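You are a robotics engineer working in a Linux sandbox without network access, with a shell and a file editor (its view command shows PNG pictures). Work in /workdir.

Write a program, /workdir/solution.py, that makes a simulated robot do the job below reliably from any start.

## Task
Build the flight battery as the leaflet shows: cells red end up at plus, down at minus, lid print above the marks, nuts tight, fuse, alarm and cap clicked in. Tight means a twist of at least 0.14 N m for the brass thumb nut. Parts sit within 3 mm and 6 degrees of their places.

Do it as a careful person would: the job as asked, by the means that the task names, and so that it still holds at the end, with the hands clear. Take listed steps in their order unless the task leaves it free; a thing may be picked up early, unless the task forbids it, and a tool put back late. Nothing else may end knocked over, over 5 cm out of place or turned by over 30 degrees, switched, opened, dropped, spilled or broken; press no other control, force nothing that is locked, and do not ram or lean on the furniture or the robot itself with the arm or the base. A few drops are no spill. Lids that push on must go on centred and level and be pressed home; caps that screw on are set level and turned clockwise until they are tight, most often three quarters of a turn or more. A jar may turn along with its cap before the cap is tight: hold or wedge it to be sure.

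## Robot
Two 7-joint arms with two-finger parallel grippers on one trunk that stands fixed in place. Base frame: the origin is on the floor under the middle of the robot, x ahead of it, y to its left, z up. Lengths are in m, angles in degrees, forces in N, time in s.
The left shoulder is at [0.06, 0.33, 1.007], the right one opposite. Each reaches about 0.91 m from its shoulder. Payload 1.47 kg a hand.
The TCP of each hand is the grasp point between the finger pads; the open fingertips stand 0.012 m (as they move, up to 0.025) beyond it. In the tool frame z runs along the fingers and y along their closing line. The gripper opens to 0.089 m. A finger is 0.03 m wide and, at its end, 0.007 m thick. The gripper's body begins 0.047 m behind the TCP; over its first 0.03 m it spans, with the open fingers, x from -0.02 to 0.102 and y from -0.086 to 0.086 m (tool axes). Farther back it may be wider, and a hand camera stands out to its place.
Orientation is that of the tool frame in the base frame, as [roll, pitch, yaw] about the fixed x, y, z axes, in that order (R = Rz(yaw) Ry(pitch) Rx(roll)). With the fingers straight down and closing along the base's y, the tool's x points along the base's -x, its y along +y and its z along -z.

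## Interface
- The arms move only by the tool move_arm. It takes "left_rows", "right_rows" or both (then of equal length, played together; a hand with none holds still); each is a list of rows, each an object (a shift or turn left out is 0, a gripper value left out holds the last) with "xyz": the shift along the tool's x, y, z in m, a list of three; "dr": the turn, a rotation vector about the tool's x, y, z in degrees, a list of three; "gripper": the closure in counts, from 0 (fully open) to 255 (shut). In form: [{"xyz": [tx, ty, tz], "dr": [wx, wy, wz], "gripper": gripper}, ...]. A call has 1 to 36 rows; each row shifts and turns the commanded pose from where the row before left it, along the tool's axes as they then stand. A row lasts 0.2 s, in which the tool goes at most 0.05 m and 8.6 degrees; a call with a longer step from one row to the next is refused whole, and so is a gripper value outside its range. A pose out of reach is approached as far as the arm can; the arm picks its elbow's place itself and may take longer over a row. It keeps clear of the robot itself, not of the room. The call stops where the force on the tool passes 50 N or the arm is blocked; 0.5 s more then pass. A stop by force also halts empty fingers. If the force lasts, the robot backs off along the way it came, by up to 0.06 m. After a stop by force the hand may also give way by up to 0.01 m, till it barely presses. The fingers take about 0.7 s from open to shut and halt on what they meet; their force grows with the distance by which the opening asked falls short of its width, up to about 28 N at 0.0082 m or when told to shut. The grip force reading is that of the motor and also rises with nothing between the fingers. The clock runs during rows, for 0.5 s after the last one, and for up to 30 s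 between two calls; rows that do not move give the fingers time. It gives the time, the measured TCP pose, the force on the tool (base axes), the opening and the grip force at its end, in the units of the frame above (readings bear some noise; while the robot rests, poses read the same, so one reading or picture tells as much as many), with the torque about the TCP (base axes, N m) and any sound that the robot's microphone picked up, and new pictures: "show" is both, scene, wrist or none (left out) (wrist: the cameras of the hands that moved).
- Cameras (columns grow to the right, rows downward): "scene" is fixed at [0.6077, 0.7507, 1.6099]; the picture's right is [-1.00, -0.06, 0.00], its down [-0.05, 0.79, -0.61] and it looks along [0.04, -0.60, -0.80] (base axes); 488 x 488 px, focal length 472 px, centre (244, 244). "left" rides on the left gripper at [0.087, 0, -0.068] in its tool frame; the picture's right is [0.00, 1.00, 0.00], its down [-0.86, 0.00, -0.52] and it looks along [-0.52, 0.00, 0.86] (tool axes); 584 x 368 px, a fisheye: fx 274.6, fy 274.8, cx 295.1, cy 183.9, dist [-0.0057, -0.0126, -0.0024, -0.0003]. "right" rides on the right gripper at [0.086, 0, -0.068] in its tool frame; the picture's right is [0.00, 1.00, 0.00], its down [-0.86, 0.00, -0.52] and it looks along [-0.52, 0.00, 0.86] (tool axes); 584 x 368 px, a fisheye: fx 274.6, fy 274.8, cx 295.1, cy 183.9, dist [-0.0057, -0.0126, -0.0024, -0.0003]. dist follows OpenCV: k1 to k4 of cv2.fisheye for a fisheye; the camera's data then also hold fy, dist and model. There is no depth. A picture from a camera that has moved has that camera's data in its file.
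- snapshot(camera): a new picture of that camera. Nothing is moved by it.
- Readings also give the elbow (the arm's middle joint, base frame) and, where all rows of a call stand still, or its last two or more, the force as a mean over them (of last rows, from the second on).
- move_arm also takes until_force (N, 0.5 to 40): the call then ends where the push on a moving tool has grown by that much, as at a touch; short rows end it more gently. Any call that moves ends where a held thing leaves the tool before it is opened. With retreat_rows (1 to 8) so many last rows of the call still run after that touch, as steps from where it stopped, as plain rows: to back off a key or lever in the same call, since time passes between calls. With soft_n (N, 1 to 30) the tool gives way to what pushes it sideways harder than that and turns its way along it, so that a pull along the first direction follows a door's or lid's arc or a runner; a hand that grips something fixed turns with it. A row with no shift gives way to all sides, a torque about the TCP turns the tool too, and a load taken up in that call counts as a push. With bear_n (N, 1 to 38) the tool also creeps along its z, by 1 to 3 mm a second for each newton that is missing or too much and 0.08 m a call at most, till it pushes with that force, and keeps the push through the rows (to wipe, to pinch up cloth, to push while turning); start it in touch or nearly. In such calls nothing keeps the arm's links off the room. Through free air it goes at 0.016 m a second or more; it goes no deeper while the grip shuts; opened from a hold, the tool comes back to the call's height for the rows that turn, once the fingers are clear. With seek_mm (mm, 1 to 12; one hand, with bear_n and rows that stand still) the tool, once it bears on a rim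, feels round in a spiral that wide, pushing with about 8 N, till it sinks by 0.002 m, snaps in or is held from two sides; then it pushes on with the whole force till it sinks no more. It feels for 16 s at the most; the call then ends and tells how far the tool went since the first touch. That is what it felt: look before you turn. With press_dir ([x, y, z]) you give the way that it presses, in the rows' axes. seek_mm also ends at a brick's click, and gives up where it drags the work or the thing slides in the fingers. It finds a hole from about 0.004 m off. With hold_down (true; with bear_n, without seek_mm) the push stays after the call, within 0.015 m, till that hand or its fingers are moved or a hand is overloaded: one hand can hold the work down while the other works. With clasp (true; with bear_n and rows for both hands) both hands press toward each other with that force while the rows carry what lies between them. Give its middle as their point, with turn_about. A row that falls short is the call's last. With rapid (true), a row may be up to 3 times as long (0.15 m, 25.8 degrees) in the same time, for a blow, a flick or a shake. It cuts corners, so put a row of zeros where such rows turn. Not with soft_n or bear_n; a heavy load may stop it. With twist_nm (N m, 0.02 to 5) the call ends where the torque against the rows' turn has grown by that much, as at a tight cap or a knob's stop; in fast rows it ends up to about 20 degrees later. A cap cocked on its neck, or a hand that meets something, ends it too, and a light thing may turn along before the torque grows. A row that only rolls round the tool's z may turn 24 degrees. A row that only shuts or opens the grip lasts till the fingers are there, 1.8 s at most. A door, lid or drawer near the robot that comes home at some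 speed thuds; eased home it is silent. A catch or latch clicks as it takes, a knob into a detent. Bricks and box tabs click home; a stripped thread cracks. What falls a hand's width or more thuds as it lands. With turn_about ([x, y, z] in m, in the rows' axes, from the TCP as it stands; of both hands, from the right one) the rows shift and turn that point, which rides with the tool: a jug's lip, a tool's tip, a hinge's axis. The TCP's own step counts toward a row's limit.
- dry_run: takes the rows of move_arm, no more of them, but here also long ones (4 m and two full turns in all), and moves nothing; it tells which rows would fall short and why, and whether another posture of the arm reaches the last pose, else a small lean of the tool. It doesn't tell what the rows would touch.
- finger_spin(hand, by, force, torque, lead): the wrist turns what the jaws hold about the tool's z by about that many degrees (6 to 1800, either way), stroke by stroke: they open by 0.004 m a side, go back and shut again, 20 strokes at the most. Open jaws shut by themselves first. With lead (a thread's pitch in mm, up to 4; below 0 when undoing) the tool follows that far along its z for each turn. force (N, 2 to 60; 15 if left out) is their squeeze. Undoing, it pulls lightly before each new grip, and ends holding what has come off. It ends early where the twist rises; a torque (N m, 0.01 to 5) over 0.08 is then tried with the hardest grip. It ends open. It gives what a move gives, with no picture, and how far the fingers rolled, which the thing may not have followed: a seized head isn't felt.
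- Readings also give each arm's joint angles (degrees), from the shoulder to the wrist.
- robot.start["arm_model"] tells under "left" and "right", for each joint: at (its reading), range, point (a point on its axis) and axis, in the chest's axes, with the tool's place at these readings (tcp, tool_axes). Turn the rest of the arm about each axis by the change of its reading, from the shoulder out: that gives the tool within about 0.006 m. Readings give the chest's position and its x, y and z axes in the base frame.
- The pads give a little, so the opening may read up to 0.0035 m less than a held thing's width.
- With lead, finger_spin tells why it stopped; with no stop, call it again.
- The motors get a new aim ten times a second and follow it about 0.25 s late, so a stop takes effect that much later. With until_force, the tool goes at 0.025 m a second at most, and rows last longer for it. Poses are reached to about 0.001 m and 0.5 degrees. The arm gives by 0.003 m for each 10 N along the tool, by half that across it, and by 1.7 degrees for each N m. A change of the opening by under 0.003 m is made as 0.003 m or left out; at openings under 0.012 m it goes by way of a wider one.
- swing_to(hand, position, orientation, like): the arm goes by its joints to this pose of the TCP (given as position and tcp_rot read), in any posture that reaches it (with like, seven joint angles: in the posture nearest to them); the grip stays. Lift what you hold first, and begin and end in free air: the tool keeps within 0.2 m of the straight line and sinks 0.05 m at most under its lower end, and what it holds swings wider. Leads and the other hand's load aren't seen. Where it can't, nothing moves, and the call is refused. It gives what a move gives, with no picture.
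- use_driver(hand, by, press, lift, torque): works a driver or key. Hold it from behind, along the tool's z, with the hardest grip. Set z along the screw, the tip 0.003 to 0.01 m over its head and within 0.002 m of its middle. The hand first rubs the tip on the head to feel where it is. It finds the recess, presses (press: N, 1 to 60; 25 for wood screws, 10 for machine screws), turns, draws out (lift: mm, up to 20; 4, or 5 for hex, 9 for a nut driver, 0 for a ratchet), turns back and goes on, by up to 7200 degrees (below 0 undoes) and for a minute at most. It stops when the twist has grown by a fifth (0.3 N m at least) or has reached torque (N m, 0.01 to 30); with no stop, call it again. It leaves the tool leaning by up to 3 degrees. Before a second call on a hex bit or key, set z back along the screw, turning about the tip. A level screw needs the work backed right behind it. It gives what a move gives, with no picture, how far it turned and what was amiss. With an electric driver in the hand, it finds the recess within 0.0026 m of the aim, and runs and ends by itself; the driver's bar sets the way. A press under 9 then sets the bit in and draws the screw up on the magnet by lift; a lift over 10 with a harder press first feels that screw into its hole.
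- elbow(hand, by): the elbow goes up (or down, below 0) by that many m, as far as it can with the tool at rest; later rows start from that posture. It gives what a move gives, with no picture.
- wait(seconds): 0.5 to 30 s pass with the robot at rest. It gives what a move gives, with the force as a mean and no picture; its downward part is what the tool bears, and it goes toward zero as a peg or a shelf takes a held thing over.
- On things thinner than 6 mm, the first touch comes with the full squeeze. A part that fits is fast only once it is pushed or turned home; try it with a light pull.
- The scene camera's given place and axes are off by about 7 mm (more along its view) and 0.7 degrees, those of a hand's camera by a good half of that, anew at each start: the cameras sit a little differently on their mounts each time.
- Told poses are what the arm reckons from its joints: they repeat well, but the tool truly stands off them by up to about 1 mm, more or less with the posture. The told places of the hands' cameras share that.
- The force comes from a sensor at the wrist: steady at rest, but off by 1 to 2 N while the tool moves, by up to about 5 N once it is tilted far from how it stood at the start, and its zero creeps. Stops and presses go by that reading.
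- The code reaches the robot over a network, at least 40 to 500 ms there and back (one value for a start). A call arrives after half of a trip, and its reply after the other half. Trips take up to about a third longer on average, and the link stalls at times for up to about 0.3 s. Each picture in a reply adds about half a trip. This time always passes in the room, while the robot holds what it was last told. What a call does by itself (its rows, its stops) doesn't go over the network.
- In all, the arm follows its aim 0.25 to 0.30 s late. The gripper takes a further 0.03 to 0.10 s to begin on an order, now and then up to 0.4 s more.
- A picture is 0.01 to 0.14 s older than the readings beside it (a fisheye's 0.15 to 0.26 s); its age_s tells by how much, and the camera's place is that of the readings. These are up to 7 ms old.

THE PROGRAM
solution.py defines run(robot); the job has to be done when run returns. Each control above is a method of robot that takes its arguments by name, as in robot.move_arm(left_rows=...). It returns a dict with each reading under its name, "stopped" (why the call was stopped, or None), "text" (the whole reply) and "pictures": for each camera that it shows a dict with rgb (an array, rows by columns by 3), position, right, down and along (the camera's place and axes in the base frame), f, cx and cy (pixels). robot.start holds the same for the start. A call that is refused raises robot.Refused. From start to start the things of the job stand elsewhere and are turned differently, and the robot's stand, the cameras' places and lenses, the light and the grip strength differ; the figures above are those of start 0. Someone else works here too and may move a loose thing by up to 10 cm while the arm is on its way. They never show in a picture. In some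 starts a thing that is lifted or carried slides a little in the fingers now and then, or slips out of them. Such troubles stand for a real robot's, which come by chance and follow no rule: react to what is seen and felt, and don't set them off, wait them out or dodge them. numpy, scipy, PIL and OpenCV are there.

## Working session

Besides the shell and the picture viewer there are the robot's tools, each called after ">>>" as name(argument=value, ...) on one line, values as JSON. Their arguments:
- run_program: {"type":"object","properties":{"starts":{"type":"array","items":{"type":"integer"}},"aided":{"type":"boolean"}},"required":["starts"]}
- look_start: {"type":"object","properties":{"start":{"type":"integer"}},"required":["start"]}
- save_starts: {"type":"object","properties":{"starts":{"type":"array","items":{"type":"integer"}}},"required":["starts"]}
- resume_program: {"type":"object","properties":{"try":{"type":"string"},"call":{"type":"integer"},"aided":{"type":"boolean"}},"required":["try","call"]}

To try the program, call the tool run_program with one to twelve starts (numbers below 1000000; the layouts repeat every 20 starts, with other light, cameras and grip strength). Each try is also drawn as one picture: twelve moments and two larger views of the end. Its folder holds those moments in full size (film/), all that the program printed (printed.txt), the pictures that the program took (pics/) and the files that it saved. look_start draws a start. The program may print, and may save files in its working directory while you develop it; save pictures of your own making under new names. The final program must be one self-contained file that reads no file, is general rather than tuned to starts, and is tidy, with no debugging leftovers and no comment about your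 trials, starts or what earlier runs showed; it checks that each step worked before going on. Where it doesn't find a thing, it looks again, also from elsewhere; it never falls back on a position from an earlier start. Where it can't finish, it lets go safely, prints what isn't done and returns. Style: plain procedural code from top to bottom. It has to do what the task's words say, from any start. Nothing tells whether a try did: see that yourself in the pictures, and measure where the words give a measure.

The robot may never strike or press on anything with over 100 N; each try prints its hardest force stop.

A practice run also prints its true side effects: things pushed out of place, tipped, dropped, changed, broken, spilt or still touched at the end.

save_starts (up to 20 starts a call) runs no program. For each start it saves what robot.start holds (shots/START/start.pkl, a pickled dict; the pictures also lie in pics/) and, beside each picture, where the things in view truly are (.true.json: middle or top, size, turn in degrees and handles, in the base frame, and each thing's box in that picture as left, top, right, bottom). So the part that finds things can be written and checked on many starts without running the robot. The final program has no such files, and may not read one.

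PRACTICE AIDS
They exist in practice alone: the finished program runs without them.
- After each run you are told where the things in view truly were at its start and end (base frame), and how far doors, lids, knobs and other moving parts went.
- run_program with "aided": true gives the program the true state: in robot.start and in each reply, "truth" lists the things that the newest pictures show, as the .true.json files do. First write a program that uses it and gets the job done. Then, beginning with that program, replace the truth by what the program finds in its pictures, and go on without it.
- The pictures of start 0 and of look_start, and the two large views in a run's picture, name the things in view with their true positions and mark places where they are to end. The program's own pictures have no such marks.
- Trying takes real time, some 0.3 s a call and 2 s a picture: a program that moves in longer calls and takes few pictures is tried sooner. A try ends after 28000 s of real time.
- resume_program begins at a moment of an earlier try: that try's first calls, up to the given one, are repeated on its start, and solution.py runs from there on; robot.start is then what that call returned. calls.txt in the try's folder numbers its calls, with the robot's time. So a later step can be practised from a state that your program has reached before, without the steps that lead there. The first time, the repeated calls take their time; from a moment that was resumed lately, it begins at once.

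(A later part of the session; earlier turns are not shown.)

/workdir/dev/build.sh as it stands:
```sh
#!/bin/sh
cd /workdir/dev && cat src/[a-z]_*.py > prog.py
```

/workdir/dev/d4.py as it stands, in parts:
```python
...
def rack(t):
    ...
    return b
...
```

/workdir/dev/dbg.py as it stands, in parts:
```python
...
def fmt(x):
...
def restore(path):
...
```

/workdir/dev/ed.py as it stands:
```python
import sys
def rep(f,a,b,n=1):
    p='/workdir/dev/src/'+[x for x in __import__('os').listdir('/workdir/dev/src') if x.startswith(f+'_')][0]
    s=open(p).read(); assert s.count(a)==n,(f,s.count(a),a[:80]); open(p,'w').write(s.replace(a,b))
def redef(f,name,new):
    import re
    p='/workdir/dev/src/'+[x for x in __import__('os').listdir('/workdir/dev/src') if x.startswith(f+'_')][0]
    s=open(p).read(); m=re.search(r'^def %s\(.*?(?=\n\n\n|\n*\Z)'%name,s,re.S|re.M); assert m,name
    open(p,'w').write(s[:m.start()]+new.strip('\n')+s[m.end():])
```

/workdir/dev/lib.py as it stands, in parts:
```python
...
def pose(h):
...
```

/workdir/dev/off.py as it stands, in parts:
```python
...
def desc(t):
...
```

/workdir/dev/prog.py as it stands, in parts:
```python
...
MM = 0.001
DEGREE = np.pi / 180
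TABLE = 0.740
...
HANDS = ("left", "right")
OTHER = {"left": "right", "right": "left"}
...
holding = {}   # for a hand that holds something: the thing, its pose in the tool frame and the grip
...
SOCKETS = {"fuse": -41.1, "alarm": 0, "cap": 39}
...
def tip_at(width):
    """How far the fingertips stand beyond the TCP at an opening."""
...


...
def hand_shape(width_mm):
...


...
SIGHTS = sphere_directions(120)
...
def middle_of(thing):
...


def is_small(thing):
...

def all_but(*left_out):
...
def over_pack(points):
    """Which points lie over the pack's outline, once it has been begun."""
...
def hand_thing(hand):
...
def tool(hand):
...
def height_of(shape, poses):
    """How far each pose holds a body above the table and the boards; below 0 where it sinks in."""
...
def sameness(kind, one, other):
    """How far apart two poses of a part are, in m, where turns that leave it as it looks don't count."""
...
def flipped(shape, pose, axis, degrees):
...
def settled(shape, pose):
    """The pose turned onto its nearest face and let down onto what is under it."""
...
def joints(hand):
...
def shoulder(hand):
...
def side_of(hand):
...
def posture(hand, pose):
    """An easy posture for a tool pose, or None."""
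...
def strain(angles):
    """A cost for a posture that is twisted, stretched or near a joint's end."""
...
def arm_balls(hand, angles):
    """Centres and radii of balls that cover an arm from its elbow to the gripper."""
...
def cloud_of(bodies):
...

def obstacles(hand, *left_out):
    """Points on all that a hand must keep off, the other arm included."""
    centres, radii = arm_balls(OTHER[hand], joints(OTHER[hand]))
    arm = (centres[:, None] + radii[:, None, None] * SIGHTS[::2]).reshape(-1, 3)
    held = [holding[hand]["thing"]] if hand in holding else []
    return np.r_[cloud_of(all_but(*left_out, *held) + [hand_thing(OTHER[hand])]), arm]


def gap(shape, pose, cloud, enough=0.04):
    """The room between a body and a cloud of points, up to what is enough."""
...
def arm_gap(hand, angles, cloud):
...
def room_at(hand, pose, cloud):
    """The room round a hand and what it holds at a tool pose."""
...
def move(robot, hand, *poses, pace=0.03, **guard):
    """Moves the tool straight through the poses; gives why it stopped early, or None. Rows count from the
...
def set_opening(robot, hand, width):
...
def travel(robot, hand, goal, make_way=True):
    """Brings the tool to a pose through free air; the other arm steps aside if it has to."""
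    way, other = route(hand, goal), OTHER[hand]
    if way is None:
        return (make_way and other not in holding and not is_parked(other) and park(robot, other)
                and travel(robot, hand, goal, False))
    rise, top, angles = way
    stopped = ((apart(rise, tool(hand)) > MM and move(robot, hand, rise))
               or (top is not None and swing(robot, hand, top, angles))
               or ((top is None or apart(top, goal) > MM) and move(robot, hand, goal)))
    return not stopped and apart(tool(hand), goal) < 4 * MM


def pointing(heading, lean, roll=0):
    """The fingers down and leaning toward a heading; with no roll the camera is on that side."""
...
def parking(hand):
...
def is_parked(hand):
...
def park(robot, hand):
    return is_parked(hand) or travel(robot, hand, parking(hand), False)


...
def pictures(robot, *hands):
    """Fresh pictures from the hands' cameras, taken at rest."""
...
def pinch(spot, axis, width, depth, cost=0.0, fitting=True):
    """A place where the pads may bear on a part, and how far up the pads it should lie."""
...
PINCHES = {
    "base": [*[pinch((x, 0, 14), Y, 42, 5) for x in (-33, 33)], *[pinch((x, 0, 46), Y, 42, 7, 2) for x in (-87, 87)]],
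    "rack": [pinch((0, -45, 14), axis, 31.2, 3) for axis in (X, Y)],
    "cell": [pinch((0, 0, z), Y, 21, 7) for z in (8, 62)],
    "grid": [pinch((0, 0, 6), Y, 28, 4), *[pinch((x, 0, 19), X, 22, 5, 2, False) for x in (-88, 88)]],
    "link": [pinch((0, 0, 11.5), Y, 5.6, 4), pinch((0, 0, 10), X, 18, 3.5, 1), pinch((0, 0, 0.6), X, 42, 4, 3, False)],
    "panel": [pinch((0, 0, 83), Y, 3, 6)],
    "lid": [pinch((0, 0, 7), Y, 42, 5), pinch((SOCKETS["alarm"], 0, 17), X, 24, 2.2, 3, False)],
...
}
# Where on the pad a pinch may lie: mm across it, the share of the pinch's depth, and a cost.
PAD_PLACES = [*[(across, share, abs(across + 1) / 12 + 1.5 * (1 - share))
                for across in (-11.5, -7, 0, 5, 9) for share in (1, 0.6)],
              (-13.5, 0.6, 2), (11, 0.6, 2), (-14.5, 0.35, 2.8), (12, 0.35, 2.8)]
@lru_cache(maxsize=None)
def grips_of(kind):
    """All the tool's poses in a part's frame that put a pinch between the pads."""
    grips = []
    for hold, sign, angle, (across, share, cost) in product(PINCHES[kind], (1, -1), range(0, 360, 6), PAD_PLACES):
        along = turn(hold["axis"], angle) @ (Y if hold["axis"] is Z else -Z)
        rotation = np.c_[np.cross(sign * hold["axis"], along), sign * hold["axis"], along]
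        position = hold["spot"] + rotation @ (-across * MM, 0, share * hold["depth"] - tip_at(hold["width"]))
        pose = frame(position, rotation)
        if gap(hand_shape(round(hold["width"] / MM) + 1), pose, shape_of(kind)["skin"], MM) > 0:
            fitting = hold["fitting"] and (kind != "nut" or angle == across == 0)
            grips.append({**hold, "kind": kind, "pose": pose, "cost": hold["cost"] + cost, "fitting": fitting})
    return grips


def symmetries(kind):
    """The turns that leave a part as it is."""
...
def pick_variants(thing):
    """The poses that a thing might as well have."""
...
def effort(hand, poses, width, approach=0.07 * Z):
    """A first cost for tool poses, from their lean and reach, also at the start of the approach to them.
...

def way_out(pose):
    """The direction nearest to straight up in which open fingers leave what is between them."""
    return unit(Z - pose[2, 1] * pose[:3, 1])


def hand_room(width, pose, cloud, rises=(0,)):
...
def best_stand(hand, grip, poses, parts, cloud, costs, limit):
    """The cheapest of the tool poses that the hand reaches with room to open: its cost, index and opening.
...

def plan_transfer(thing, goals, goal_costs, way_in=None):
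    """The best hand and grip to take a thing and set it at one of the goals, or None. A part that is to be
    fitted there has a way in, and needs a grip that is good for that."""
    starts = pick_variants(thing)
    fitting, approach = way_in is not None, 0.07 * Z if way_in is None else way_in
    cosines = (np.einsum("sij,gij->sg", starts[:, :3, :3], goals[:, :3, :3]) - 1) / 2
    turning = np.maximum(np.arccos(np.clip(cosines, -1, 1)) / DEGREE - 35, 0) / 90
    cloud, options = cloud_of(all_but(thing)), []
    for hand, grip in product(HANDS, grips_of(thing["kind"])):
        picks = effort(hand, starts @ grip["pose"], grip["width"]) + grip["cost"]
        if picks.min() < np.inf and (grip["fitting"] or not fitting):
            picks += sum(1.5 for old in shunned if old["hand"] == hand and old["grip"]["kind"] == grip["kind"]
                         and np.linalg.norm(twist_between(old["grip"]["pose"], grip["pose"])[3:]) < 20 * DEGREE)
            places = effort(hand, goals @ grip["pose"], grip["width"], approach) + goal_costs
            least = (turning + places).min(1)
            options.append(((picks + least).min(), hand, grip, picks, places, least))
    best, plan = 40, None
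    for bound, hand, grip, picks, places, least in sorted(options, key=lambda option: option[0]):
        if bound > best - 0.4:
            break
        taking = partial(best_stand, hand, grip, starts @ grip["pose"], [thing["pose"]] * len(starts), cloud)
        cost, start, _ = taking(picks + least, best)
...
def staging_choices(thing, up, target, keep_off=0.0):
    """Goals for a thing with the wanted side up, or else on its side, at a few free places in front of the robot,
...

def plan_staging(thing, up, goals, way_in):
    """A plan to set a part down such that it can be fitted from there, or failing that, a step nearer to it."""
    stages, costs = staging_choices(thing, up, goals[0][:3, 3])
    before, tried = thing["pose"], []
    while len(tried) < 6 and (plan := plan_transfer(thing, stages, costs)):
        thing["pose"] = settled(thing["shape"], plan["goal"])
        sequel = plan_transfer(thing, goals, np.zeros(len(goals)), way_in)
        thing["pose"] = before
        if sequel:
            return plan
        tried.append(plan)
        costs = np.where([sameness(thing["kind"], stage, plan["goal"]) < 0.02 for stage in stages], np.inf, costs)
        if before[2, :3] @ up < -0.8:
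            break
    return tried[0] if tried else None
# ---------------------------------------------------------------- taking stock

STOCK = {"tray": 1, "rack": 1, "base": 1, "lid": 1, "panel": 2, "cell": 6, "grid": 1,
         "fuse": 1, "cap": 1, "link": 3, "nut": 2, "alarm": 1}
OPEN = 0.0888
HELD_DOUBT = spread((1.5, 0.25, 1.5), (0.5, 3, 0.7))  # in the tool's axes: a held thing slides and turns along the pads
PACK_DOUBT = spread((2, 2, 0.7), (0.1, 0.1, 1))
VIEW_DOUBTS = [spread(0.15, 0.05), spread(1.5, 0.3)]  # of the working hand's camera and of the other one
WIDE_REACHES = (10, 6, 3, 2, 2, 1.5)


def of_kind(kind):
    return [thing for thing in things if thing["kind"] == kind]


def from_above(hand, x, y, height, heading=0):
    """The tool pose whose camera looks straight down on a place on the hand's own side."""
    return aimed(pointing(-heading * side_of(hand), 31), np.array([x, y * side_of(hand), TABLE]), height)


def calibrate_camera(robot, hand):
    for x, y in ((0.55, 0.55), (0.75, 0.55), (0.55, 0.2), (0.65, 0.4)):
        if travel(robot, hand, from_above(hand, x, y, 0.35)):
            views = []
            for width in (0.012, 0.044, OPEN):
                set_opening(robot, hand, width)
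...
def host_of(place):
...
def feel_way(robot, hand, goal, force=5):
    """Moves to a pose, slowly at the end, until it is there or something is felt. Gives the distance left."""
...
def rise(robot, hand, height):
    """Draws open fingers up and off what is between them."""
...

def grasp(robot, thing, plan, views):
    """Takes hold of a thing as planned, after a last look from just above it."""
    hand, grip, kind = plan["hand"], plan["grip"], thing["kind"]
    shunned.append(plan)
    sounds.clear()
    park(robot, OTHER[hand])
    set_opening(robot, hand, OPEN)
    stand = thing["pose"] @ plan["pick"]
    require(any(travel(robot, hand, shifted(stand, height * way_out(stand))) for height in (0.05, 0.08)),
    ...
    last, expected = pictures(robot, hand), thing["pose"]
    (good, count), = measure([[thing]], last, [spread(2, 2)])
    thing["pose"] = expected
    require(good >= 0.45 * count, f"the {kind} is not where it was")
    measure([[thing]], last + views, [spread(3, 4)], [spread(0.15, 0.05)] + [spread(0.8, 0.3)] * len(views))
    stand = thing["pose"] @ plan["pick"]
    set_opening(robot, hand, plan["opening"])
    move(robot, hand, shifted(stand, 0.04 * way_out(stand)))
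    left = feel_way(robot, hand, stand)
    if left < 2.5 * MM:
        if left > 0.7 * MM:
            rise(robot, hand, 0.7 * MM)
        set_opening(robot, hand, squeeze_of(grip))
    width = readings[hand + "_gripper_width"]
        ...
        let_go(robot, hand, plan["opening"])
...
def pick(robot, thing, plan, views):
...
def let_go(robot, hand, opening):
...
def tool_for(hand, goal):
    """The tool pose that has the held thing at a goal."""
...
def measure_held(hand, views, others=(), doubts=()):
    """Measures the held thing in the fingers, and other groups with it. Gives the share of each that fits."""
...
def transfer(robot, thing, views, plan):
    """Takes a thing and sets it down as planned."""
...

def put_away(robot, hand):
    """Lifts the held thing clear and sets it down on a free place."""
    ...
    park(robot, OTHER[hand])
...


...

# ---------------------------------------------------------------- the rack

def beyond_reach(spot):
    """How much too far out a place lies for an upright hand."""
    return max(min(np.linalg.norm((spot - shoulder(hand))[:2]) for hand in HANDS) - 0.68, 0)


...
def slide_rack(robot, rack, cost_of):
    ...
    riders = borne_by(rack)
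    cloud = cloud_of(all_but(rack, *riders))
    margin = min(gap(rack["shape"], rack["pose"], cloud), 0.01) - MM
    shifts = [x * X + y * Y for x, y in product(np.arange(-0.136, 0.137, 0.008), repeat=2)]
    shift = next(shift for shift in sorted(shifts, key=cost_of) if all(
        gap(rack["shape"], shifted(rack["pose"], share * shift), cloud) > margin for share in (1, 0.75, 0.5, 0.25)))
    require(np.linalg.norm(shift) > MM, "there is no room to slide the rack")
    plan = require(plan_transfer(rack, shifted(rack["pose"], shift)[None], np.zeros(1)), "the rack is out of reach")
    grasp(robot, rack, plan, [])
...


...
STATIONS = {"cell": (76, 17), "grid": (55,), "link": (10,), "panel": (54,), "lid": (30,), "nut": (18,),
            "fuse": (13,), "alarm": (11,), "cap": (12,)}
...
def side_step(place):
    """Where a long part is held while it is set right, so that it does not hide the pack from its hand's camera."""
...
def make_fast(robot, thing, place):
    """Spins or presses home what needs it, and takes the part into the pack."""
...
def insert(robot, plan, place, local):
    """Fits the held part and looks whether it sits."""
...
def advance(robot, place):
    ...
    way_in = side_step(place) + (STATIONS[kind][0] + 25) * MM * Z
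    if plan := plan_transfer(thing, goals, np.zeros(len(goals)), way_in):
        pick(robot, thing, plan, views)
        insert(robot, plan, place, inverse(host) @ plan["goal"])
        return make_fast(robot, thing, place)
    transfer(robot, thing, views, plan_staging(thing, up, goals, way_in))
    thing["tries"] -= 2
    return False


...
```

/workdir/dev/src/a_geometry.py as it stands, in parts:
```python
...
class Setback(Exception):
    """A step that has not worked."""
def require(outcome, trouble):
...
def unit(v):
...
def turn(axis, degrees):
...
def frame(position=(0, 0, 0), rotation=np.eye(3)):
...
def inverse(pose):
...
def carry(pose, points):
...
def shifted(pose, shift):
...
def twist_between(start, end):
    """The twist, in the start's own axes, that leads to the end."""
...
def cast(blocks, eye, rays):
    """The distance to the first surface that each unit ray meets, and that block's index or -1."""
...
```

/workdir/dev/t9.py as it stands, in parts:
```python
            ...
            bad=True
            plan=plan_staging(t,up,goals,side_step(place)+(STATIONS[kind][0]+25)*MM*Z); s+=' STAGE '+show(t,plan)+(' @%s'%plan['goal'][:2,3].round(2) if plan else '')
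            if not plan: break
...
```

```bash
cd /workdir/dev; python3 - <<'E'
from ed import *
rep('e','''    "panel": [pinch((0, 0, 83), Y, 3, 6)],''','''    "panel": [pinch((x, 0, 83), Y, 3, 6, abs(x) / 20) for x in (0, -42, 42)],''')
rep('e','''# Where on the pad a pinch''','''# These lift a long part that has fallen over, and leave room for the other hand to take it.
PASSING_PINCHES = {
    "grid": [hold for x in (-68, -45, 45, 68) for hold in
             (pinch((x, 0, 5), Y, 28, 4), *[pinch((x, y, 5), Z, 10, 5) for y in (-10, 10)])],
    "lid": [hold for x in (-70, -45, 45, 70) for hold in
            (pinch((x, 0, 6), Y, 42, 4), *[pinch((x, y, 6), Z, 12, 5) for y in (-16, 16)])],
    "panel": [pinch((0, 0, 44.5), Z, 89, 0.7),
              *[pinch((x, 0, z), Y, 3, 5) for x in (-73, 73) for z in (6, 44.5, 83)]],
}
# Where on the pad a pinch''')
rep('e','def grips_of(kind):','def grips_of(kind, passing=False):')
rep('e','''    for hold, sign, angle, (across, share, cost) in product(PINCHES[kind], (1, -1), range(0, 360, 6), PAD_PLACES):
''','''    choices = (PASSING_PINCHES[kind], range(0, 360, 15), PAD_PLACES[4:6]) if passing else (
        PINCHES[kind], range(0, 360, 6), PAD_PLACES)
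    for hold, angle, (across, share, cost), sign in product(*choices, (1, -1)):
''')
redef('e','way_out','''
def way_out(pose):
    """The direction nearest to straight up in which open fingers leave what is between them."""
    return unit(Z - pose[2, 1] * pose[:3, 1] - abs(pose[2, 1]) * pose[:3, 2])
''')
redef('e','plan_staging','''
def plan_staging(thing, up, goals, way_in):
    """A plan to set a part down such that it can be fitted from there or stood up, or failing that, elsewhere."""
    stages, costs = staging_choices(thing, up, goals[0][:3, 3])
    before, tried = thing["pose"], []
    upright = (stages[:, 2, :3] @ up > 0.9) & (thing["kind"] not in SOCKETS)
    while len(tried) < 6 and (plan := plan_transfer(thing, stages, costs)):
        thing["pose"] = settled(thing["shape"], plan["goal"])
        sequel = plan_transfer(thing, goals, np.zeros(len(goals)), way_in) or (
            thing["pose"][2, :3] @ up < 0.9 and upright.any() and plan_transfer(thing, stages[upright], costs[upright]))
        thing["pose"] = before
        if sequel:
            return plan
        tried.append(plan)
        costs = np.where([sameness(thing["kind"], stage, plan["goal"]) < 0.03 for stage in stages], np.inf, costs)
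    return tried[0] if tried else None


def plans_at(hand, thing, grips, poses, approach):
    """A few different ways for a hand to hold a thing in one of these poses, best first."""
    cloud, plans = cloud_of(all_but(thing)), []
    costs = [effort(hand, poses @ grip["pose"], grip["width"], approach) + grip["cost"] for grip in grips]
    for k in np.argsort([cost.min() for cost in costs]):
        grip = grips[k]
        if len(plans) < 6 and not any(is_alike(plan["grip"], grip) for plan in plans):
            cost, best, opening = best_stand(hand, grip, poses @ grip["pose"], poses, cloud, costs[k], 9)
            if best is not None:
                plans.append({"hand": hand, "grip": grip, "goal": poses[best], "opening": opening, "release": opening,
                              "cost": cost + disfavour(hand, grip)})
    return plans


def meeting_for(thing, plans):
    """A pose in the air in which two hands can hold a thing as their plans say, or None."""
    one, other = (plan["grip"]["pose"] for plan in plans)
    shapes = [hand_shape(round(plan["opening"] / MM)) for plan in plans]
    for back, ahead in ((0.04, 0), (0.02, 0), (0, 0), (0, 0.02), (0, 0.04)):
        if gap(shapes[0], one @ frame(-back * Z), carry(other @ frame(-ahead * Z), shapes[1]["skin"])) < 5 * MM:
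            return None
    poses = np.array([frame(spot, turn(Z, yaw) @ turn(X, roll)) @ frame(-thing["shape"]["middle"])
                      for spot in product((0.55, 0.62, 0.69), (-0.25, -0.15, 0, 0.15, 0.25), (0.92, 0.98))
                      for yaw, roll in product(range(0, 360, 30), range(0, 360, 15))])
    costs = 3 * over_pack(poses[:, :3, 3]) + 10 * (poses[:, 2, 3] - TABLE)
    for plan in plans:
        stands = poses @ plan["grip"]["pose"]
        costs += effort(plan["hand"], stands, plan["opening"]) + 6 * side_of(plan["hand"]) * stands[:, 1, 2]
    cloud, found = cloud_of(all_but(thing)), []
    for k in np.argsort(costs)[:min(np.isfinite(costs).sum(), 80)]:
        stands = [poses[k] @ plan["grip"]["pose"] for plan in plans]
        arms = [(plan["hand"], posture(plan["hand"], stand)) for plan, stand in zip(plans, stands)]
        if all(angles is not None and min(gap(shape, stand, cloud), height_of(shape, stand)) > 0.03
               for (_, angles), shape, stand in zip(arms, shapes, stands)):
            if arm_gap(*arms[0], np.r_[cloud, arm_skin(*arms[1])]) > 0.02 and arm_gap(*arms[1], cloud) > 0.02:
                found.append((costs[k] + sum(strain(angles) for _, angles in arms), k))
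    return poses[min(found)[1]] if found else None


def plan_handover(thing, goals, way_in):
    """Plans for one hand to lift a fallen part and for the other to fit it, and the pose in which it changes
    hands. None if there are none."""
    kind, pairs = thing["kind"], []
    for hand in HANDS:
        pairs += product(plans_at(hand, thing, grips_of(kind, True), pick_variants(thing), 0.07 * Z),
                         plans_at(OTHER[hand], thing, [grip for grip in grips_of(kind) if grip["fitting"]], goals, way_in))
    for first, second in sorted(pairs, key=lambda pair: pair[0]["cost"] + pair[1]["cost"]):
        if (meeting := meeting_for(thing, (first, second))) is not None:
            return ({**first, "pick": inverse(thing["pose"]) @ first["goal"] @ first["grip"]["pose"]},
                    {**second, "pick": second["grip"]["pose"]}, meeting)
    return None
''')
rep('e','''            picks += sum(1.5 for old in shunned if old["hand"] == hand and old["grip"]["kind"] == grip["kind"]
                         and np.linalg.norm(twist_between(old["grip"]["pose"], grip["pose"])[3:]) < 20 * DEGREE)
''','''            picks += disfavour(hand, grip)
''')
rep('e','''def plan_transfer(''','''def is_alike(one, other):
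    twist = twist_between(one["pose"], other["pose"])
    return one["kind"] == other["kind"] and np.linalg.norm(twist[:3]) < 0.02 and np.linalg.norm(twist[3:]) < 20 * DEGREE


def disfavour(hand, grip):
    return sum(1.5 for old in shunned if old["hand"] == hand and is_alike(old["grip"], grip))


def plan_transfer(''')
rep('d','''    centres, radii = arm_balls(OTHER[hand], joints(OTHER[hand]))
    arm = (centres[:, None] + radii[:, None, None] * SIGHTS[::2]).reshape(-1, 3)
    held = [holding[hand]["thing"]] if hand in holding else []
    return np.r_[cloud_of(all_but(*left_out, *held) + [hand_thing(OTHER[hand])]), arm]
''','''    held, other = [holding[hand]["thing"]] if hand in holding else [], OTHER[hand]
    return np.r_[cloud_of(all_but(*held) + [hand_thing(other)]), arm_skin(other, joints(other))]
''')
rep('d','def obstacles(hand, *left_out):','''def arm_skin(hand, angles):
    centres, radii = arm_balls(hand, angles)
    return (centres[:, None] + radii[:, None, None] * SIGHTS[::2]).reshape(-1, 3)


def obstacles(hand):''')
rep('d','''    return is_parked(hand) or travel(robot, hand, parking(hand), False)''','''    return hand not in holding and (is_parked(hand) or travel(robot, hand, parking(hand), False))''')
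rep('d','''(make_way and other not in holding and not is_parked(other) and park(robot, other)
                and travel(robot, hand, goal, False))''','''make_way and not is_parked(other) and park(robot, other) and travel(robot, hand, goal, False)''')
rep('f','''def grasp(robot, thing, plan, views):''','''def tilt_in(robot, hand, stand):
    """Gets the fingers round a plate that is as wide as they open: one goes down beside it and pushes it square,
    then the other is rolled down and pressed past its far edge."""
    tip = frame((0, OPEN / 2, tip_at(OPEN)))

    def rolled(aside, depth, angle):
        return stand @ tip @ frame((0, aside * MM, depth), turn(X, angle)) @ inverse(tip)

    move(robot, hand, rolled(4, -0.02, 5), pace=0.01)
    depth = 2 * MM - feel_way(robot, hand, rolled(4, 2 * MM, 5), 2.5)
    move(robot, hand, *[rolled(-3 - k / 4, depth, 5 - k) for k in range(6)], pace=MM)
    move(robot, hand, rolled(-9, depth + 3 * MM, 0), rolled(-9, depth, 0), pace=0.5 * MM, until_force=20)


def grasp(robot, thing, plan, views):''')
rep('f','''    left = feel_way(robot, hand, stand)
    if left < 2.5 * MM:''','''    if grip["width"] > OPEN:
        tilt_in(robot, hand, stand)
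    left = 0 if grip["width"] > OPEN else feel_way(robot, hand, stand)
    if left < 2.5 * MM:''')
rep('f','''def put_away(robot, hand):''','''def hand_over(robot, thing, views, first, second, meeting):
    """Lifts a thing with one hand and passes it to the other."""
    hand = first["hand"]
    pick(robot, thing, first, views)
    require(travel(robot, hand, tool_for(hand, meeting)), f"there is no clear way to pass the {thing['kind']} on")
    measure_held(hand, pictures(robot, hand))
    grasp(robot, thing, second, [])
    let_go(robot, hand, first["opening"])
    park(robot, hand)


def free_shift(thing, cloud, cost_of):
    """The cheapest shift over the table on which a thing meets nothing."""
    margin = min(gap(thing["shape"], thing["pose"], cloud), 0.01) - MM
    shifts = [x * X + y * Y for x, y in product(np.arange(-0.136, 0.137, 0.008), repeat=2)]
    shift = next(shift for shift in sorted(shifts, key=cost_of) if all(
        gap(thing["shape"], shifted(thing["pose"], share * shift), cloud) > margin for share in np.arange(8, 0, -1) / 8))
    require(np.linalg.norm(shift) > MM, f"there is no room to slide the {thing['kind']}")
    return shift


def beyond_reach(spot):
    """How much too far out a place lies for an upright hand."""
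    return max(min(np.linalg.norm((spot - shoulder(hand))[:2]) for hand in HANDS) - 0.68, 0)


def drag(robot, thing):
    """Draws a fallen part with shut fingertips to where a hand has more room to take it."""
    cloud, spot = cloud_of(all_but(thing)), middle_of(thing)
    tall, low = cloud[cloud[:, 2] > TABLE + 0.03][::5, :2], cloud[cloud[:, 2] > spot[2]][::5]
    shift = free_shift(thing, cloud, lambda shift: (
        abs(np.linalg.norm(shift) - 0.03) + 5 * (beyond_reach(spot + shift) + max(0.57 - spot[0] - shift[0], 0))
        - 4 * min(np.linalg.norm(tall - (spot + shift)[:2], axis=1).min(), 0.12)
        - 4 * gap(thing["shape"], shifted(thing["pose"], shift), low, 0.025)))
    top = spot + (0.2 - cast(thing["shape"]["blocks"], carry(inverse(thing["pose"]), spot + 0.2 * Z),
                             -thing["pose"][2:3, :3])[0].clip(0, 0.2)) * Z
    stands = np.array([frame(top + 0.012 * Z, pointing(heading, lean, roll)) @ frame(-tip_at(0) * Z)
                       for heading, lean, roll in product(range(-180, 180, 30), (5, 20, 35), range(-180, 180, 30))])
    for hand in sorted(HANDS, key=lambda hand: np.linalg.norm(shoulder(hand) - spot)):
        costs = effort(hand, stands, 0, shift + 0.04 * Z)
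        park(robot, OTHER[hand])
        set_opening(robot, hand, 0)
        for stand in stands[np.argsort(costs)[:np.isfinite(costs).sum()]]:
            if (all(room_at(hand, shifted(stand, share * shift - 0.012 * Z * (share > 0)), cloud) > -5 * MM
                    and gap(hand_shape(0), shifted(stand, share * shift - 0.012 * Z), cloud) > 4 * MM
                    for share in (0, 0.5, 1)) and travel(robot, hand, shifted(stand, 0.03 * Z))):
                move(robot, hand, shifted(stand, -0.02 * Z), pace=1.5 * MM, until_force=3)
                move(robot, hand, shifted(tool(hand), shift), pace=4 * MM, bear_n=5, press_dir=(-tool(hand)[2, :3]).tolist())
                thing["pose"] = shifted(thing["pose"], shift)
                return rise(robot, hand, 0.04)
    raise Setback(f"no hand gets at the {thing['kind']}")


def put_away(robot, hand):''')
rep('f','''            if (all(room_at(hand, shifted(stand, share * shift - 0.012 * Z * (share > 0)), cloud) > -5 * MM
                    and gap(hand_shape(0), shifted(stand, share * shift - 0.012 * Z), cloud) > 4 * MM
                    for share in (0, 0.5, 1)) and travel(robot, hand, shifted(stand, 0.03 * Z))):''','''            if (all(gap(hand_shape(0), shifted(stand, share * shift - 0.012 * Z), cloud) > 2 * MM for share in (0, 0.5, 1))
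                    and travel(robot, hand, shifted(stand, 0.03 * Z))):''')
redef('g','beyond_reach','')
rep('g','''# ---------------------------------------------------------------- the rack




def borne''','''# ---------------------------------------------------------------- the rack

def borne''')
rep('g','''    cloud = cloud_of(all_but(rack, *riders))
    margin = min(gap(rack["shape"], rack["pose"], cloud), 0.01) - MM
    shifts = [x * X + y * Y for x, y in product(np.arange(-0.136, 0.137, 0.008), repeat=2)]
    shift = next(shift for shift in sorted(shifts, key=cost_of) if all(
        gap(rack["shape"], shifted(rack["pose"], share * shift), cloud) > margin for share in (1, 0.75, 0.5, 0.25)))
    require(np.linalg.norm(shift) > MM, "there is no room to slide the rack")
''','''    shift = free_shift(rack, cloud_of(all_but(rack, *riders)), cost_of)
''')
rep('g','''    if plan := plan_transfer(thing, goals, np.zeros(len(goals)), way_in):
        pick(robot, thing, plan, views)
        insert(robot, plan, place, inverse(host) @ plan["goal"])
        return make_fast(robot, thing, place)
    transfer(robot, thing, views, plan_staging(thing, up, goals, way_in))
    thing["tries"] -= 2
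    return False
''','''    fallen = not is_small(thing) and (abs(thing["pose"][2, 2]) < 0.95 if kind == "panel" else thing["pose"][2, 2] < 0.7)
    if plan := plan_transfer(thing, goals, np.zeros(len(goals)), way_in):
        pick(robot, thing, plan, views)
    elif fallen and (plans := plan_handover(thing, goals, way_in)):
        hand_over(robot, thing, views, *plans)
        plan = plans[1]
    else:
        if not fallen and (plan := plan_staging(thing, up, goals, way_in)):
            transfer(robot, thing, views, plan)
        else:
            drag(robot, thing)
        thing["tries"] -= 2
        return False
    insert(robot, plan, place, inverse(host) @ plan["goal"])
    return make_fast(robot, thing, place)
''')
E
./build.sh; cat > t31.py <<'E'
from t9 import *
import dbg
def case(path,kind,fixup=None):
    s=dbg.restore(path); holding.clear()
    t=min([t for t in of_kind(kind) if 'fitted' not in t],key=lambda t:abs(t['pose'][2,2]) if kind=='panel' else 0)
    if fixup: fixup(t)
    place=[p for p in s['seats'] if p['kind']==kind][0]
    goals=host_of(place)['pose']@place['pose']@symmetries(kind); t0=time.time()
    r=plan_handover(t,goals,side_step(place)+(STATIONS[kind][0]+25)*MM*Z)
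    print(desc(t),'%.0fs'%(time.time()-t0))
    if r:
        for p in r[:2]:
            st=r[2]@p['grip']['pose']; print('  ',p['hand'],p['grip']['spot']*1000,p['grip']['width'],'c%.1f'%p['cost'],p['opening'],dbg.fmt(st),posture(p['hand'],st).round())
def mv(d): 
    def f(t): t['pose']=shifted(t['pose'],np.array(d))
    return f
def roll(a):
    def f(t): t['pose']=settled(t['shape'],flipped(t['shape'],t['pose'],X,a))
    return f
case('../runs/020_start218/state0731.pkl','panel')
case('../runs/020_start218/state0731.pkl','panel',mv((0,0.04,0)))
case('../runs/021_start221/state0590.pkl','grid')
case('../runs/021_start221/state0590.pkl','grid',roll(90))
case('../runs/021_start221/state0590.pkl','lid',roll(180))
case('../runs/021_start221/state0590.pkl','lid',roll(90))
E
python3 t31.py; python3 t9.py "[0,2,18]" | cut -c1-200 | grep nut
```

```text
panel [704.2 108.3 741. ] up[-0.    1.   -0.02] yaw133.7 3s
panel [704.2 148.3 741. ] up[-0.    1.   -0.02] yaw133.7 1s
grid [730.1  23.3 754.3] up[-0.01  0.03 -1.  ] yaw-76.6 5s
   left [-45.   0.   5.] 0.028 c0.3 0.044 P[ 499.9 -223.4  920. ] z[ 0.26 -0.97  0.  ] x[-0.97 -0.26  0.  ] [ 36.  58.   2.  94. -41. -68. -74.]
   right [0. 0. 6.] 0.028 c0.1 0.044 P[ 550.  -263.3  920. ] z[ 0.  1. -0.] x[1. 0. 0.] [-22.  36.   0. 107.  72. 103. -56.]
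grid [730.1  23.3 754. ] up[ 0. -1.  0.] yaw-76.6 3s
   left [-45. -10.   5.] 0.01 c0.3 0.026000000000000002 P[ 580.6 -203.2  934.7] z[ 0.12 -0.72 -0.68] x[ 0.93  0.32 -0.18] [41. 37.  1. 84. 58. 33. 22.]
   right [0. 0. 6.] 0.028 c0.1 0.044 P[ 554.7 -258.1  929.4] z[-0.35  0.61 -0.71] x[-0.87 -0.5   0.  ] [ -8.  28.   0.  91.  34.  92. 134.]
lid [ 846.5 -275.8  757.3] up[-0.  0. -1.] yaw-98.7 3s
lid [ 846.5 -275.8  768.3] up[-0.  1.  0.] yaw-98.7 1s
   nut(0.55,-0.42,104) STAGE t117 r c15.3 Y lean 30>12 open 3/5 @[0.56 0.09] STAGE t134 l c7.3 Y lean 60>18 open 8/8 @[0.7  0.09] t30 l c0.2 Y lean 0>0 open 8/8 27s
   nut(0.50,-0.25,152) STAGE t101 r c15.9 Y lean 2>60 open 8/8 @[ 0.56 -0.15] STAGE t82 r c7.6 Y lean 23>60 open 8/8 @[ 0.64 -0.  ] t25 l c0.2 Y lean 0>0 open 3/8 16s
   nut(0.50,-0.21,178) STAGE t94 l c17.9 Y lean 61>30 open 8/8 @[0.56 0.12] STAGE t80 l c6.5 Y lean 18>60 open 8/8 @[0.58 0.18] t4 l c0.1 Y lean 0>0 open 8/8 10s
   nut(0.60,-0.12,179) STAGE t94 r c26.3 Y lean 60>30 open 8/5 @[ 0.55 -0.23] STAGE t80 r c9.1 Y lean 60>18 open 5/8 @[0.55 0.12] t25 l c0.1 Y lean 0>0 open 8/8 9s
```

```bash
cd /workdir/dev; sed -i '/^case(/d' t31.py; cat > t32.py <<'E'
from t31 import *
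s=dbg.restore('../runs/020_start218/state0731.pkl'); t=min([t for t in of_kind('panel')],key=lambda t:abs(t['pose'][2,2]))
t['pose']=shifted(t['pose'],np.array((-0.02,0.05,0)))
G=grips_of('panel',True); print(len(G),[(g['pose'][:3,3],g['pose'][:3,2]) for g in G if g['width']>0.08])
for h in HANDS: print(h,[(p['grip']['spot'],p['cost']) for p in plans_at(h,t,G,pick_variants(t),0.07*Z)])
for g in G:
    if g['width']>0.08:
        p=pick_variants(t)@g['pose']; print(effort('left',p,0.089),height_of(hand_shape(89),p),hand_room(0.089,p[0],cloud_of(all_but(t))))
place=[p for p in s['seats'] if p['kind']=='panel'][0]; goals=host_of(place)['pose']@place['pose']@symmetries('panel')
for h in HANDS: print(h,[(p['grip']['spot']*1000,round(p['cost'],1)) for p in plans_at(h,t,grips_of('panel'),goals,0.07*Z)])
E
python3 t32.py
```

```text
344 [(array([ 0.  , -0.01,  0.04]), array([0., 1., 0.])), (array([ 0.  , -0.01,  0.04]), array([0., 1., 0.])), (array([ 0.  , -0.01,  0.04]), array([0., 1., 0.])), (array([ 0.  , -0.01,  0.04]), array([0., 1., 0.])), (array([ 0.  , -0.01,  0.04]), array([-0.26,  0.97,  0.  ])), (array([ 0.  , -0.01,  0.04]), array([-0.26,  0.97,  0.  ])), (array([ 0.  , -0.01,  0.04]), array([-0.26,  0.97,  0.  ])), (array([ 0.  , -0.01,  0.04]), array([-0.26,  0.97,  0.  ])), (array([ 0.01, -0.01,  0.04]), array([-0.5 ,  0.87,  0.  ])), (array([ 0.01, -0.01,  0.04]), array([-0.5 ,  0.87,  0.  ])), (array([ 0.01, -0.01,  0.04]), array([-0.5 ,  0.87,  0.  ])), (array([ 0.01, -0.01,  0.04]), array([-0.5 ,  0.87,  0.  ])), (array([ 0.01, -0.01,  0.04]), array([-0.71,  0.71,  0.  ])), (array([ 0.01, -0.01,  0.04]), array([-0.71,  0.71,  0.  ])), (array([ 0.01, -0.01,  0.04]), array([-0.71,  0.71,  0.  ])), (array([ 0.01, -0.01,  0.04]), array([-0.71,  0.71,  0.  ])), (array([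 0.01, -0.01,  0.04]), array([-0.87,  0.5 ,  0.  ])), (array([ 0.01, -0.01,  0.04]), array([-0.87,  0.5 ,  0.  ])), (array([ 0.01, -0.01,  0.04]), array([-0.87,  0.5 ,  0.  ])), (array([ 0.01, -0.01,  0.04]), array([-0.87,  0.5 ,  0.  ])), (array([0.01, 0.01, 0.04]), array([-0.87, -0.5 ,  0.  ])), (array([0.01, 0.01, 0.04]), array([-0.87, -0.5 ,  0.  ])), (array([0.01, 0.01, 0.04]), array([-0.87, -0.5 ,  0.  ])), (array([0.01, 0.01, 0.04]), array([-0.87, -0.5 ,  0.  ])), (array([0.01, 0.01, 0.04]), array([-0.71, -0.71,  0.  ])), (array([0.01, 0.01, 0.04]), array([-0.71, -0.71,  0.  ])), (array([0.01, 0.01, 0.04]), array([-0.71, -0.71,  0.  ])), (array([0.01, 0.01, 0.04]), array([-0.71, -0.71,  0.  ])), (array([0.01, 0.01, 0.04]), array([-0.5 , -0.87,  0.  ])), (array([0.01, 0.01, 0.04]), array([-0.5 , -0.87,  0.  ])), (array([0.01, 0.01, 0.04]), array([-0.5 , -0.87,  0.  ])), (array([0.01, 0.01, 0.04]), array([-0.5 , -0.87,  0.  ])), (array([0.  , 0.01, 0.04]), array([-0.26, -0.97,  0.  ])), (array([0.  , 0.01, 0.04]), array([-0.26, -0.97,  0.  ])), (array([0.  , 0.01, 0.04]), array([-0.26, -0.97,  0.  ])), (array([0.  , 0.01, 0.04]), array([-0.26, -0.97,  0.  ])), (array([0.  , 0.01, 0.04]), array([-0., -1.,  0.])), (array([0.  , 0.01, 0.04]), array([-0., -1.,  0.])), (array([0.  , 0.01, 0.04]), array([-0., -1.,  0.])), (array([0.  , 0.01, 0.04]), array([-0., -1.,  0.])), (array([-0.  ,  0.01,  0.04]), array([ 0.26, -0.97,  0.  ])), (array([-0.  ,  0.01,  0.04]), array([ 0.26, -0.97,  0.  ])), (array([-0.  ,  0.01,  0.04]), array([ 0.26, -0.97,  0.  ])), (array([-0.  ,  0.01,  0.04]), array([ 0.26, -0.97,  0.  ])), (array([-0.01,  0.01,  0.04]), array([ 0.5 , -0.87,  0.  ])), (array([-0.01,  0.01,  0.04]), array([ 0.5 , -0.87,  0.  ])), (array([-0.01,  0.01,  0.04]), array([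 0.5 , -0.87,  0.  ])), (array([-0.01,  0.01,  0.04]), array([ 0.5 , -0.87,  0.  ])), (array([-0.01,  0.01,  0.04]), array([ 0.71, -0.71,  0.  ])), (array([-0.01,  0.01,  0.04]), array([ 0.71, -0.71,  0.  ])), (array([-0.01,  0.01,  0.04]), array([ 0.71, -0.71,  0.  ])), (array([-0.01,  0.01,  0.04]), array([ 0.71, -0.71,  0.  ])), (array([-0.01,  0.01,  0.04]), array([ 0.87, -0.5 ,  0.  ])), (array([-0.01,  0.01,  0.04]), array([ 0.87, -0.5 ,  0.  ])), (array([-0.01,  0.01,  0.04]), array([ 0.87, -0.5 ,  0.  ])), (array([-0.01,  0.01,  0.04]), array([ 0.87, -0.5 ,  0.  ])), (array([-0.01, -0.01,  0.04]), array([0.87, 0.5 , 0.  ])), (array([-0.01, -0.01,  0.04]), array([0.87, 0.5 , 0.  ])), (array([-0.01, -0.01,  0.04]), array([0.87, 0.5 , 0.  ])), (array([-0.01, -0.01,  0.04]), array([0.87, 0.5 , 0.  ])), (array([-0.01, -0.01,  0.04]), array([0.71, 0.71, 0.  ])), (array([-0.01, -0.01,  0.04]), array([0.71, 0.71, 0.  ])), (array([-0.01, -0.01,  0.04]), array([0.71, 0.71, 0.  ])), (array([-0.01, -0.01,  0.04]), array([0.71, 0.71, 0.  ])), (array([-0.01, -0.01,  0.04]), array([0.5 , 0.87, 0.  ])), (array([-0.01, -0.01,  0.04]), array([0.5 , 0.87, 0.  ])), (array([-0.01, -0.01,  0.04]), array([0.5 , 0.87, 0.  ])), (array([-0.01, -0.01,  0.04]), array([0.5 , 0.87, 0.  ])), (array([-0.  , -0.01,  0.04]), array([0.26, 0.97, 0.  ])), (array([-0.  , -0.01,  0.04]), array([0.26, 0.97, 0.  ])), (array([-0.  , -0.01,  0.04]), array([0.26, 0.97, 0.  ])), (array([-0.  , -0.01,  0.04]), array([0.26, 0.97, 0.  ]))]
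left []
right []
[ 0. inf] [-0.   -0.18] -0.0004592333967039508
[ 0. inf] [-0.   -0.18] -0.0004544643844492935
[ 0. inf] [-0.   -0.18] -0.00017927243538706783
[ 0. inf] [-0.   -0.18] -0.00017450342313241052
[inf inf] [-0.   -0.18] -0.0044454955917780925
[inf inf] [-0.   -0.18] -0.0035869053131611928
[inf inf] [-0.   -0.18] -0.004175178798324297
[inf inf] [-0.   -0.18] -0.0033165885197073974
[inf inf] [-0.01 -0.17] -0.008110876897147956
[inf inf] [-0.01 -0.17] -0.006910235628928452
[inf inf] [-0.01 -0.17] -0.007868625914311589
[inf inf] [-0.01 -0.17] -0.006667984646092084
[inf inf] [-0.01 -0.16] -0.011205587634182224
[inf inf] [-0.04 -0.15] -0.03616094867510877
[inf inf] [-0.01 -0.16] -0.011007911466104803
[inf inf] [-0.04 -0.15] -0.03596327250703135
[inf inf] [-0.01 -0.16] -0.013518728380403577
[inf inf] [-0.07 -0.12] -0.0686041954554456
[inf inf] [-0.01 -0.16] -0.013379098331264272
[inf inf] [-0.07 -0.12] -0.0684645654063063
[inf inf] [-0.12 -0.07] -0.12229233323626931
[inf inf] [-0.16 -0.01] -0.15770301539053588
[inf inf] [-0.12 -0.07] -0.12243266414844656
[inf inf] [-0.16 -0.01] -0.15784334630271313
[inf inf] [-0.15 -0.04] -0.15216932412937678
[inf inf] [-0.16 -0.01] -0.16213129711874363
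[inf inf] [-0.15 -0.04] -0.15236757254972833
[inf inf] [-0.16 -0.01] -0.16232954553909518
[inf inf] [-0.17 -0.01] -0.17166708537676922
[inf inf] [-0.17 -0.01] -0.17166708537676922
[inf inf] [-0.17 -0.01] -0.171909741003069
[inf inf] [-0.17 -0.01] -0.171909741003069
[inf inf] [-0.18 -0.  ] -0.1794568767710133
[inf inf] [-0.18 -0.  ] -0.1794568767710133
[inf inf] [-0.18 -0.  ] -0.17972740302333678
[inf inf] [-0.18 -0.  ] -0.17972740302333678
[inf  0.] [-0.18 -0.  ] -0.17512344931987456
[inf  0.] [-0.18 -0.  ] -0.17512344931987456
[inf  0.] [-0.18 -0.  ] -0.17540341028119144
[inf  0.] [-0.18 -0.  ] -0.17540341028119144
[inf inf] [-0.18 -0.  ] -0.179437470268332
[inf inf] [-0.18 -0.  ] -0.179437470268332
[inf inf] [-0.18 -0.  ] -0.17970778706178603
[inf inf] [-0.18 -0.  ] -0.17970778706178603
[inf inf] [-0.17 -0.01] -0.1715139824744507
[inf inf] [-0.17 -0.01] -0.1715139824744507
[inf inf] [-0.17 -0.01] -0.17175623345728752
[inf inf] [-0.17 -0.01] -0.17175623345728752
[inf inf] [-0.16 -0.01] -0.1621431014214424
[inf inf] [-0.15 -0.04] -0.15189295853719953
[inf inf] [-0.16 -0.01] -0.16234077758952048
[inf inf] [-0.15 -0.04] -0.15209063470527762
[inf inf] [-0.16 -0.01] -0.15759263725783645
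[inf inf] [-0.12 -0.07] -0.1219115388126244
[inf inf] [-0.16 -0.01] -0.15773226730697654
[inf inf] [-0.12 -0.07] -0.12205116886176448
[inf inf] [-0.07 -0.12] -0.06826790247419057
[inf inf] [-0.01 -0.16] -0.013498080632000753
[inf inf] [-0.07 -0.12] -0.06812757156201399
[inf inf] [-0.01 -0.16] -0.013357749719824286
[inf inf] [-0.04 -0.15] -0.035784438935066554
[inf inf] [-0.01 -0.16] -0.01117534001401077
[inf inf] [-0.04 -0.15] -0.035586190514715677
[inf inf] [-0.01 -0.16] -0.010977091593659893
[inf inf] [-0.01 -0.17] -0.006871966817183939
[inf inf] [-0.01 -0.17] -0.008073090730536303
[inf inf] [-0.01 -0.17] -0.0066293111908845015
[inf inf] [-0.01 -0.17] -0.007830435104236866
[inf inf] [-0.   -0.18] -0.003553368689104497
[inf inf] [-0.   -0.18] -0.004402745943536179
[inf inf] [-0.   -0.18] -0.0032828424367813414
[inf inf] [-0.   -0.18] -0.004132219691213024
left [(array([ 0.,  0., 83.]), np.float64(1.0)), (array([ 0.,  0., 83.]), np.float64(1.0)), (array([ 0.,  0., 83.]), np.float64(1.9)), (array([ 0.,  0., 83.]), np.float64(1.9)), (array([ 0.,  0., 83.]), np.float64(2.1)), (array([ 0.,  0., 83.]), np.float64(2.1))]
right [(array([ 0.,  0., 83.]), np.float64(1.0)), (array([ 0.,  0., 83.]), np.float64(1.0)), (array([ 0.,  0., 83.]), np.float64(1.9)), (array([ 0.,  0., 83.]), np.float64(1.9)), (array([ 0.,  0., 83.]), np.float64(2.5)), (array([ 0.,  0., 83.]), np.float64(2.5))]
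```

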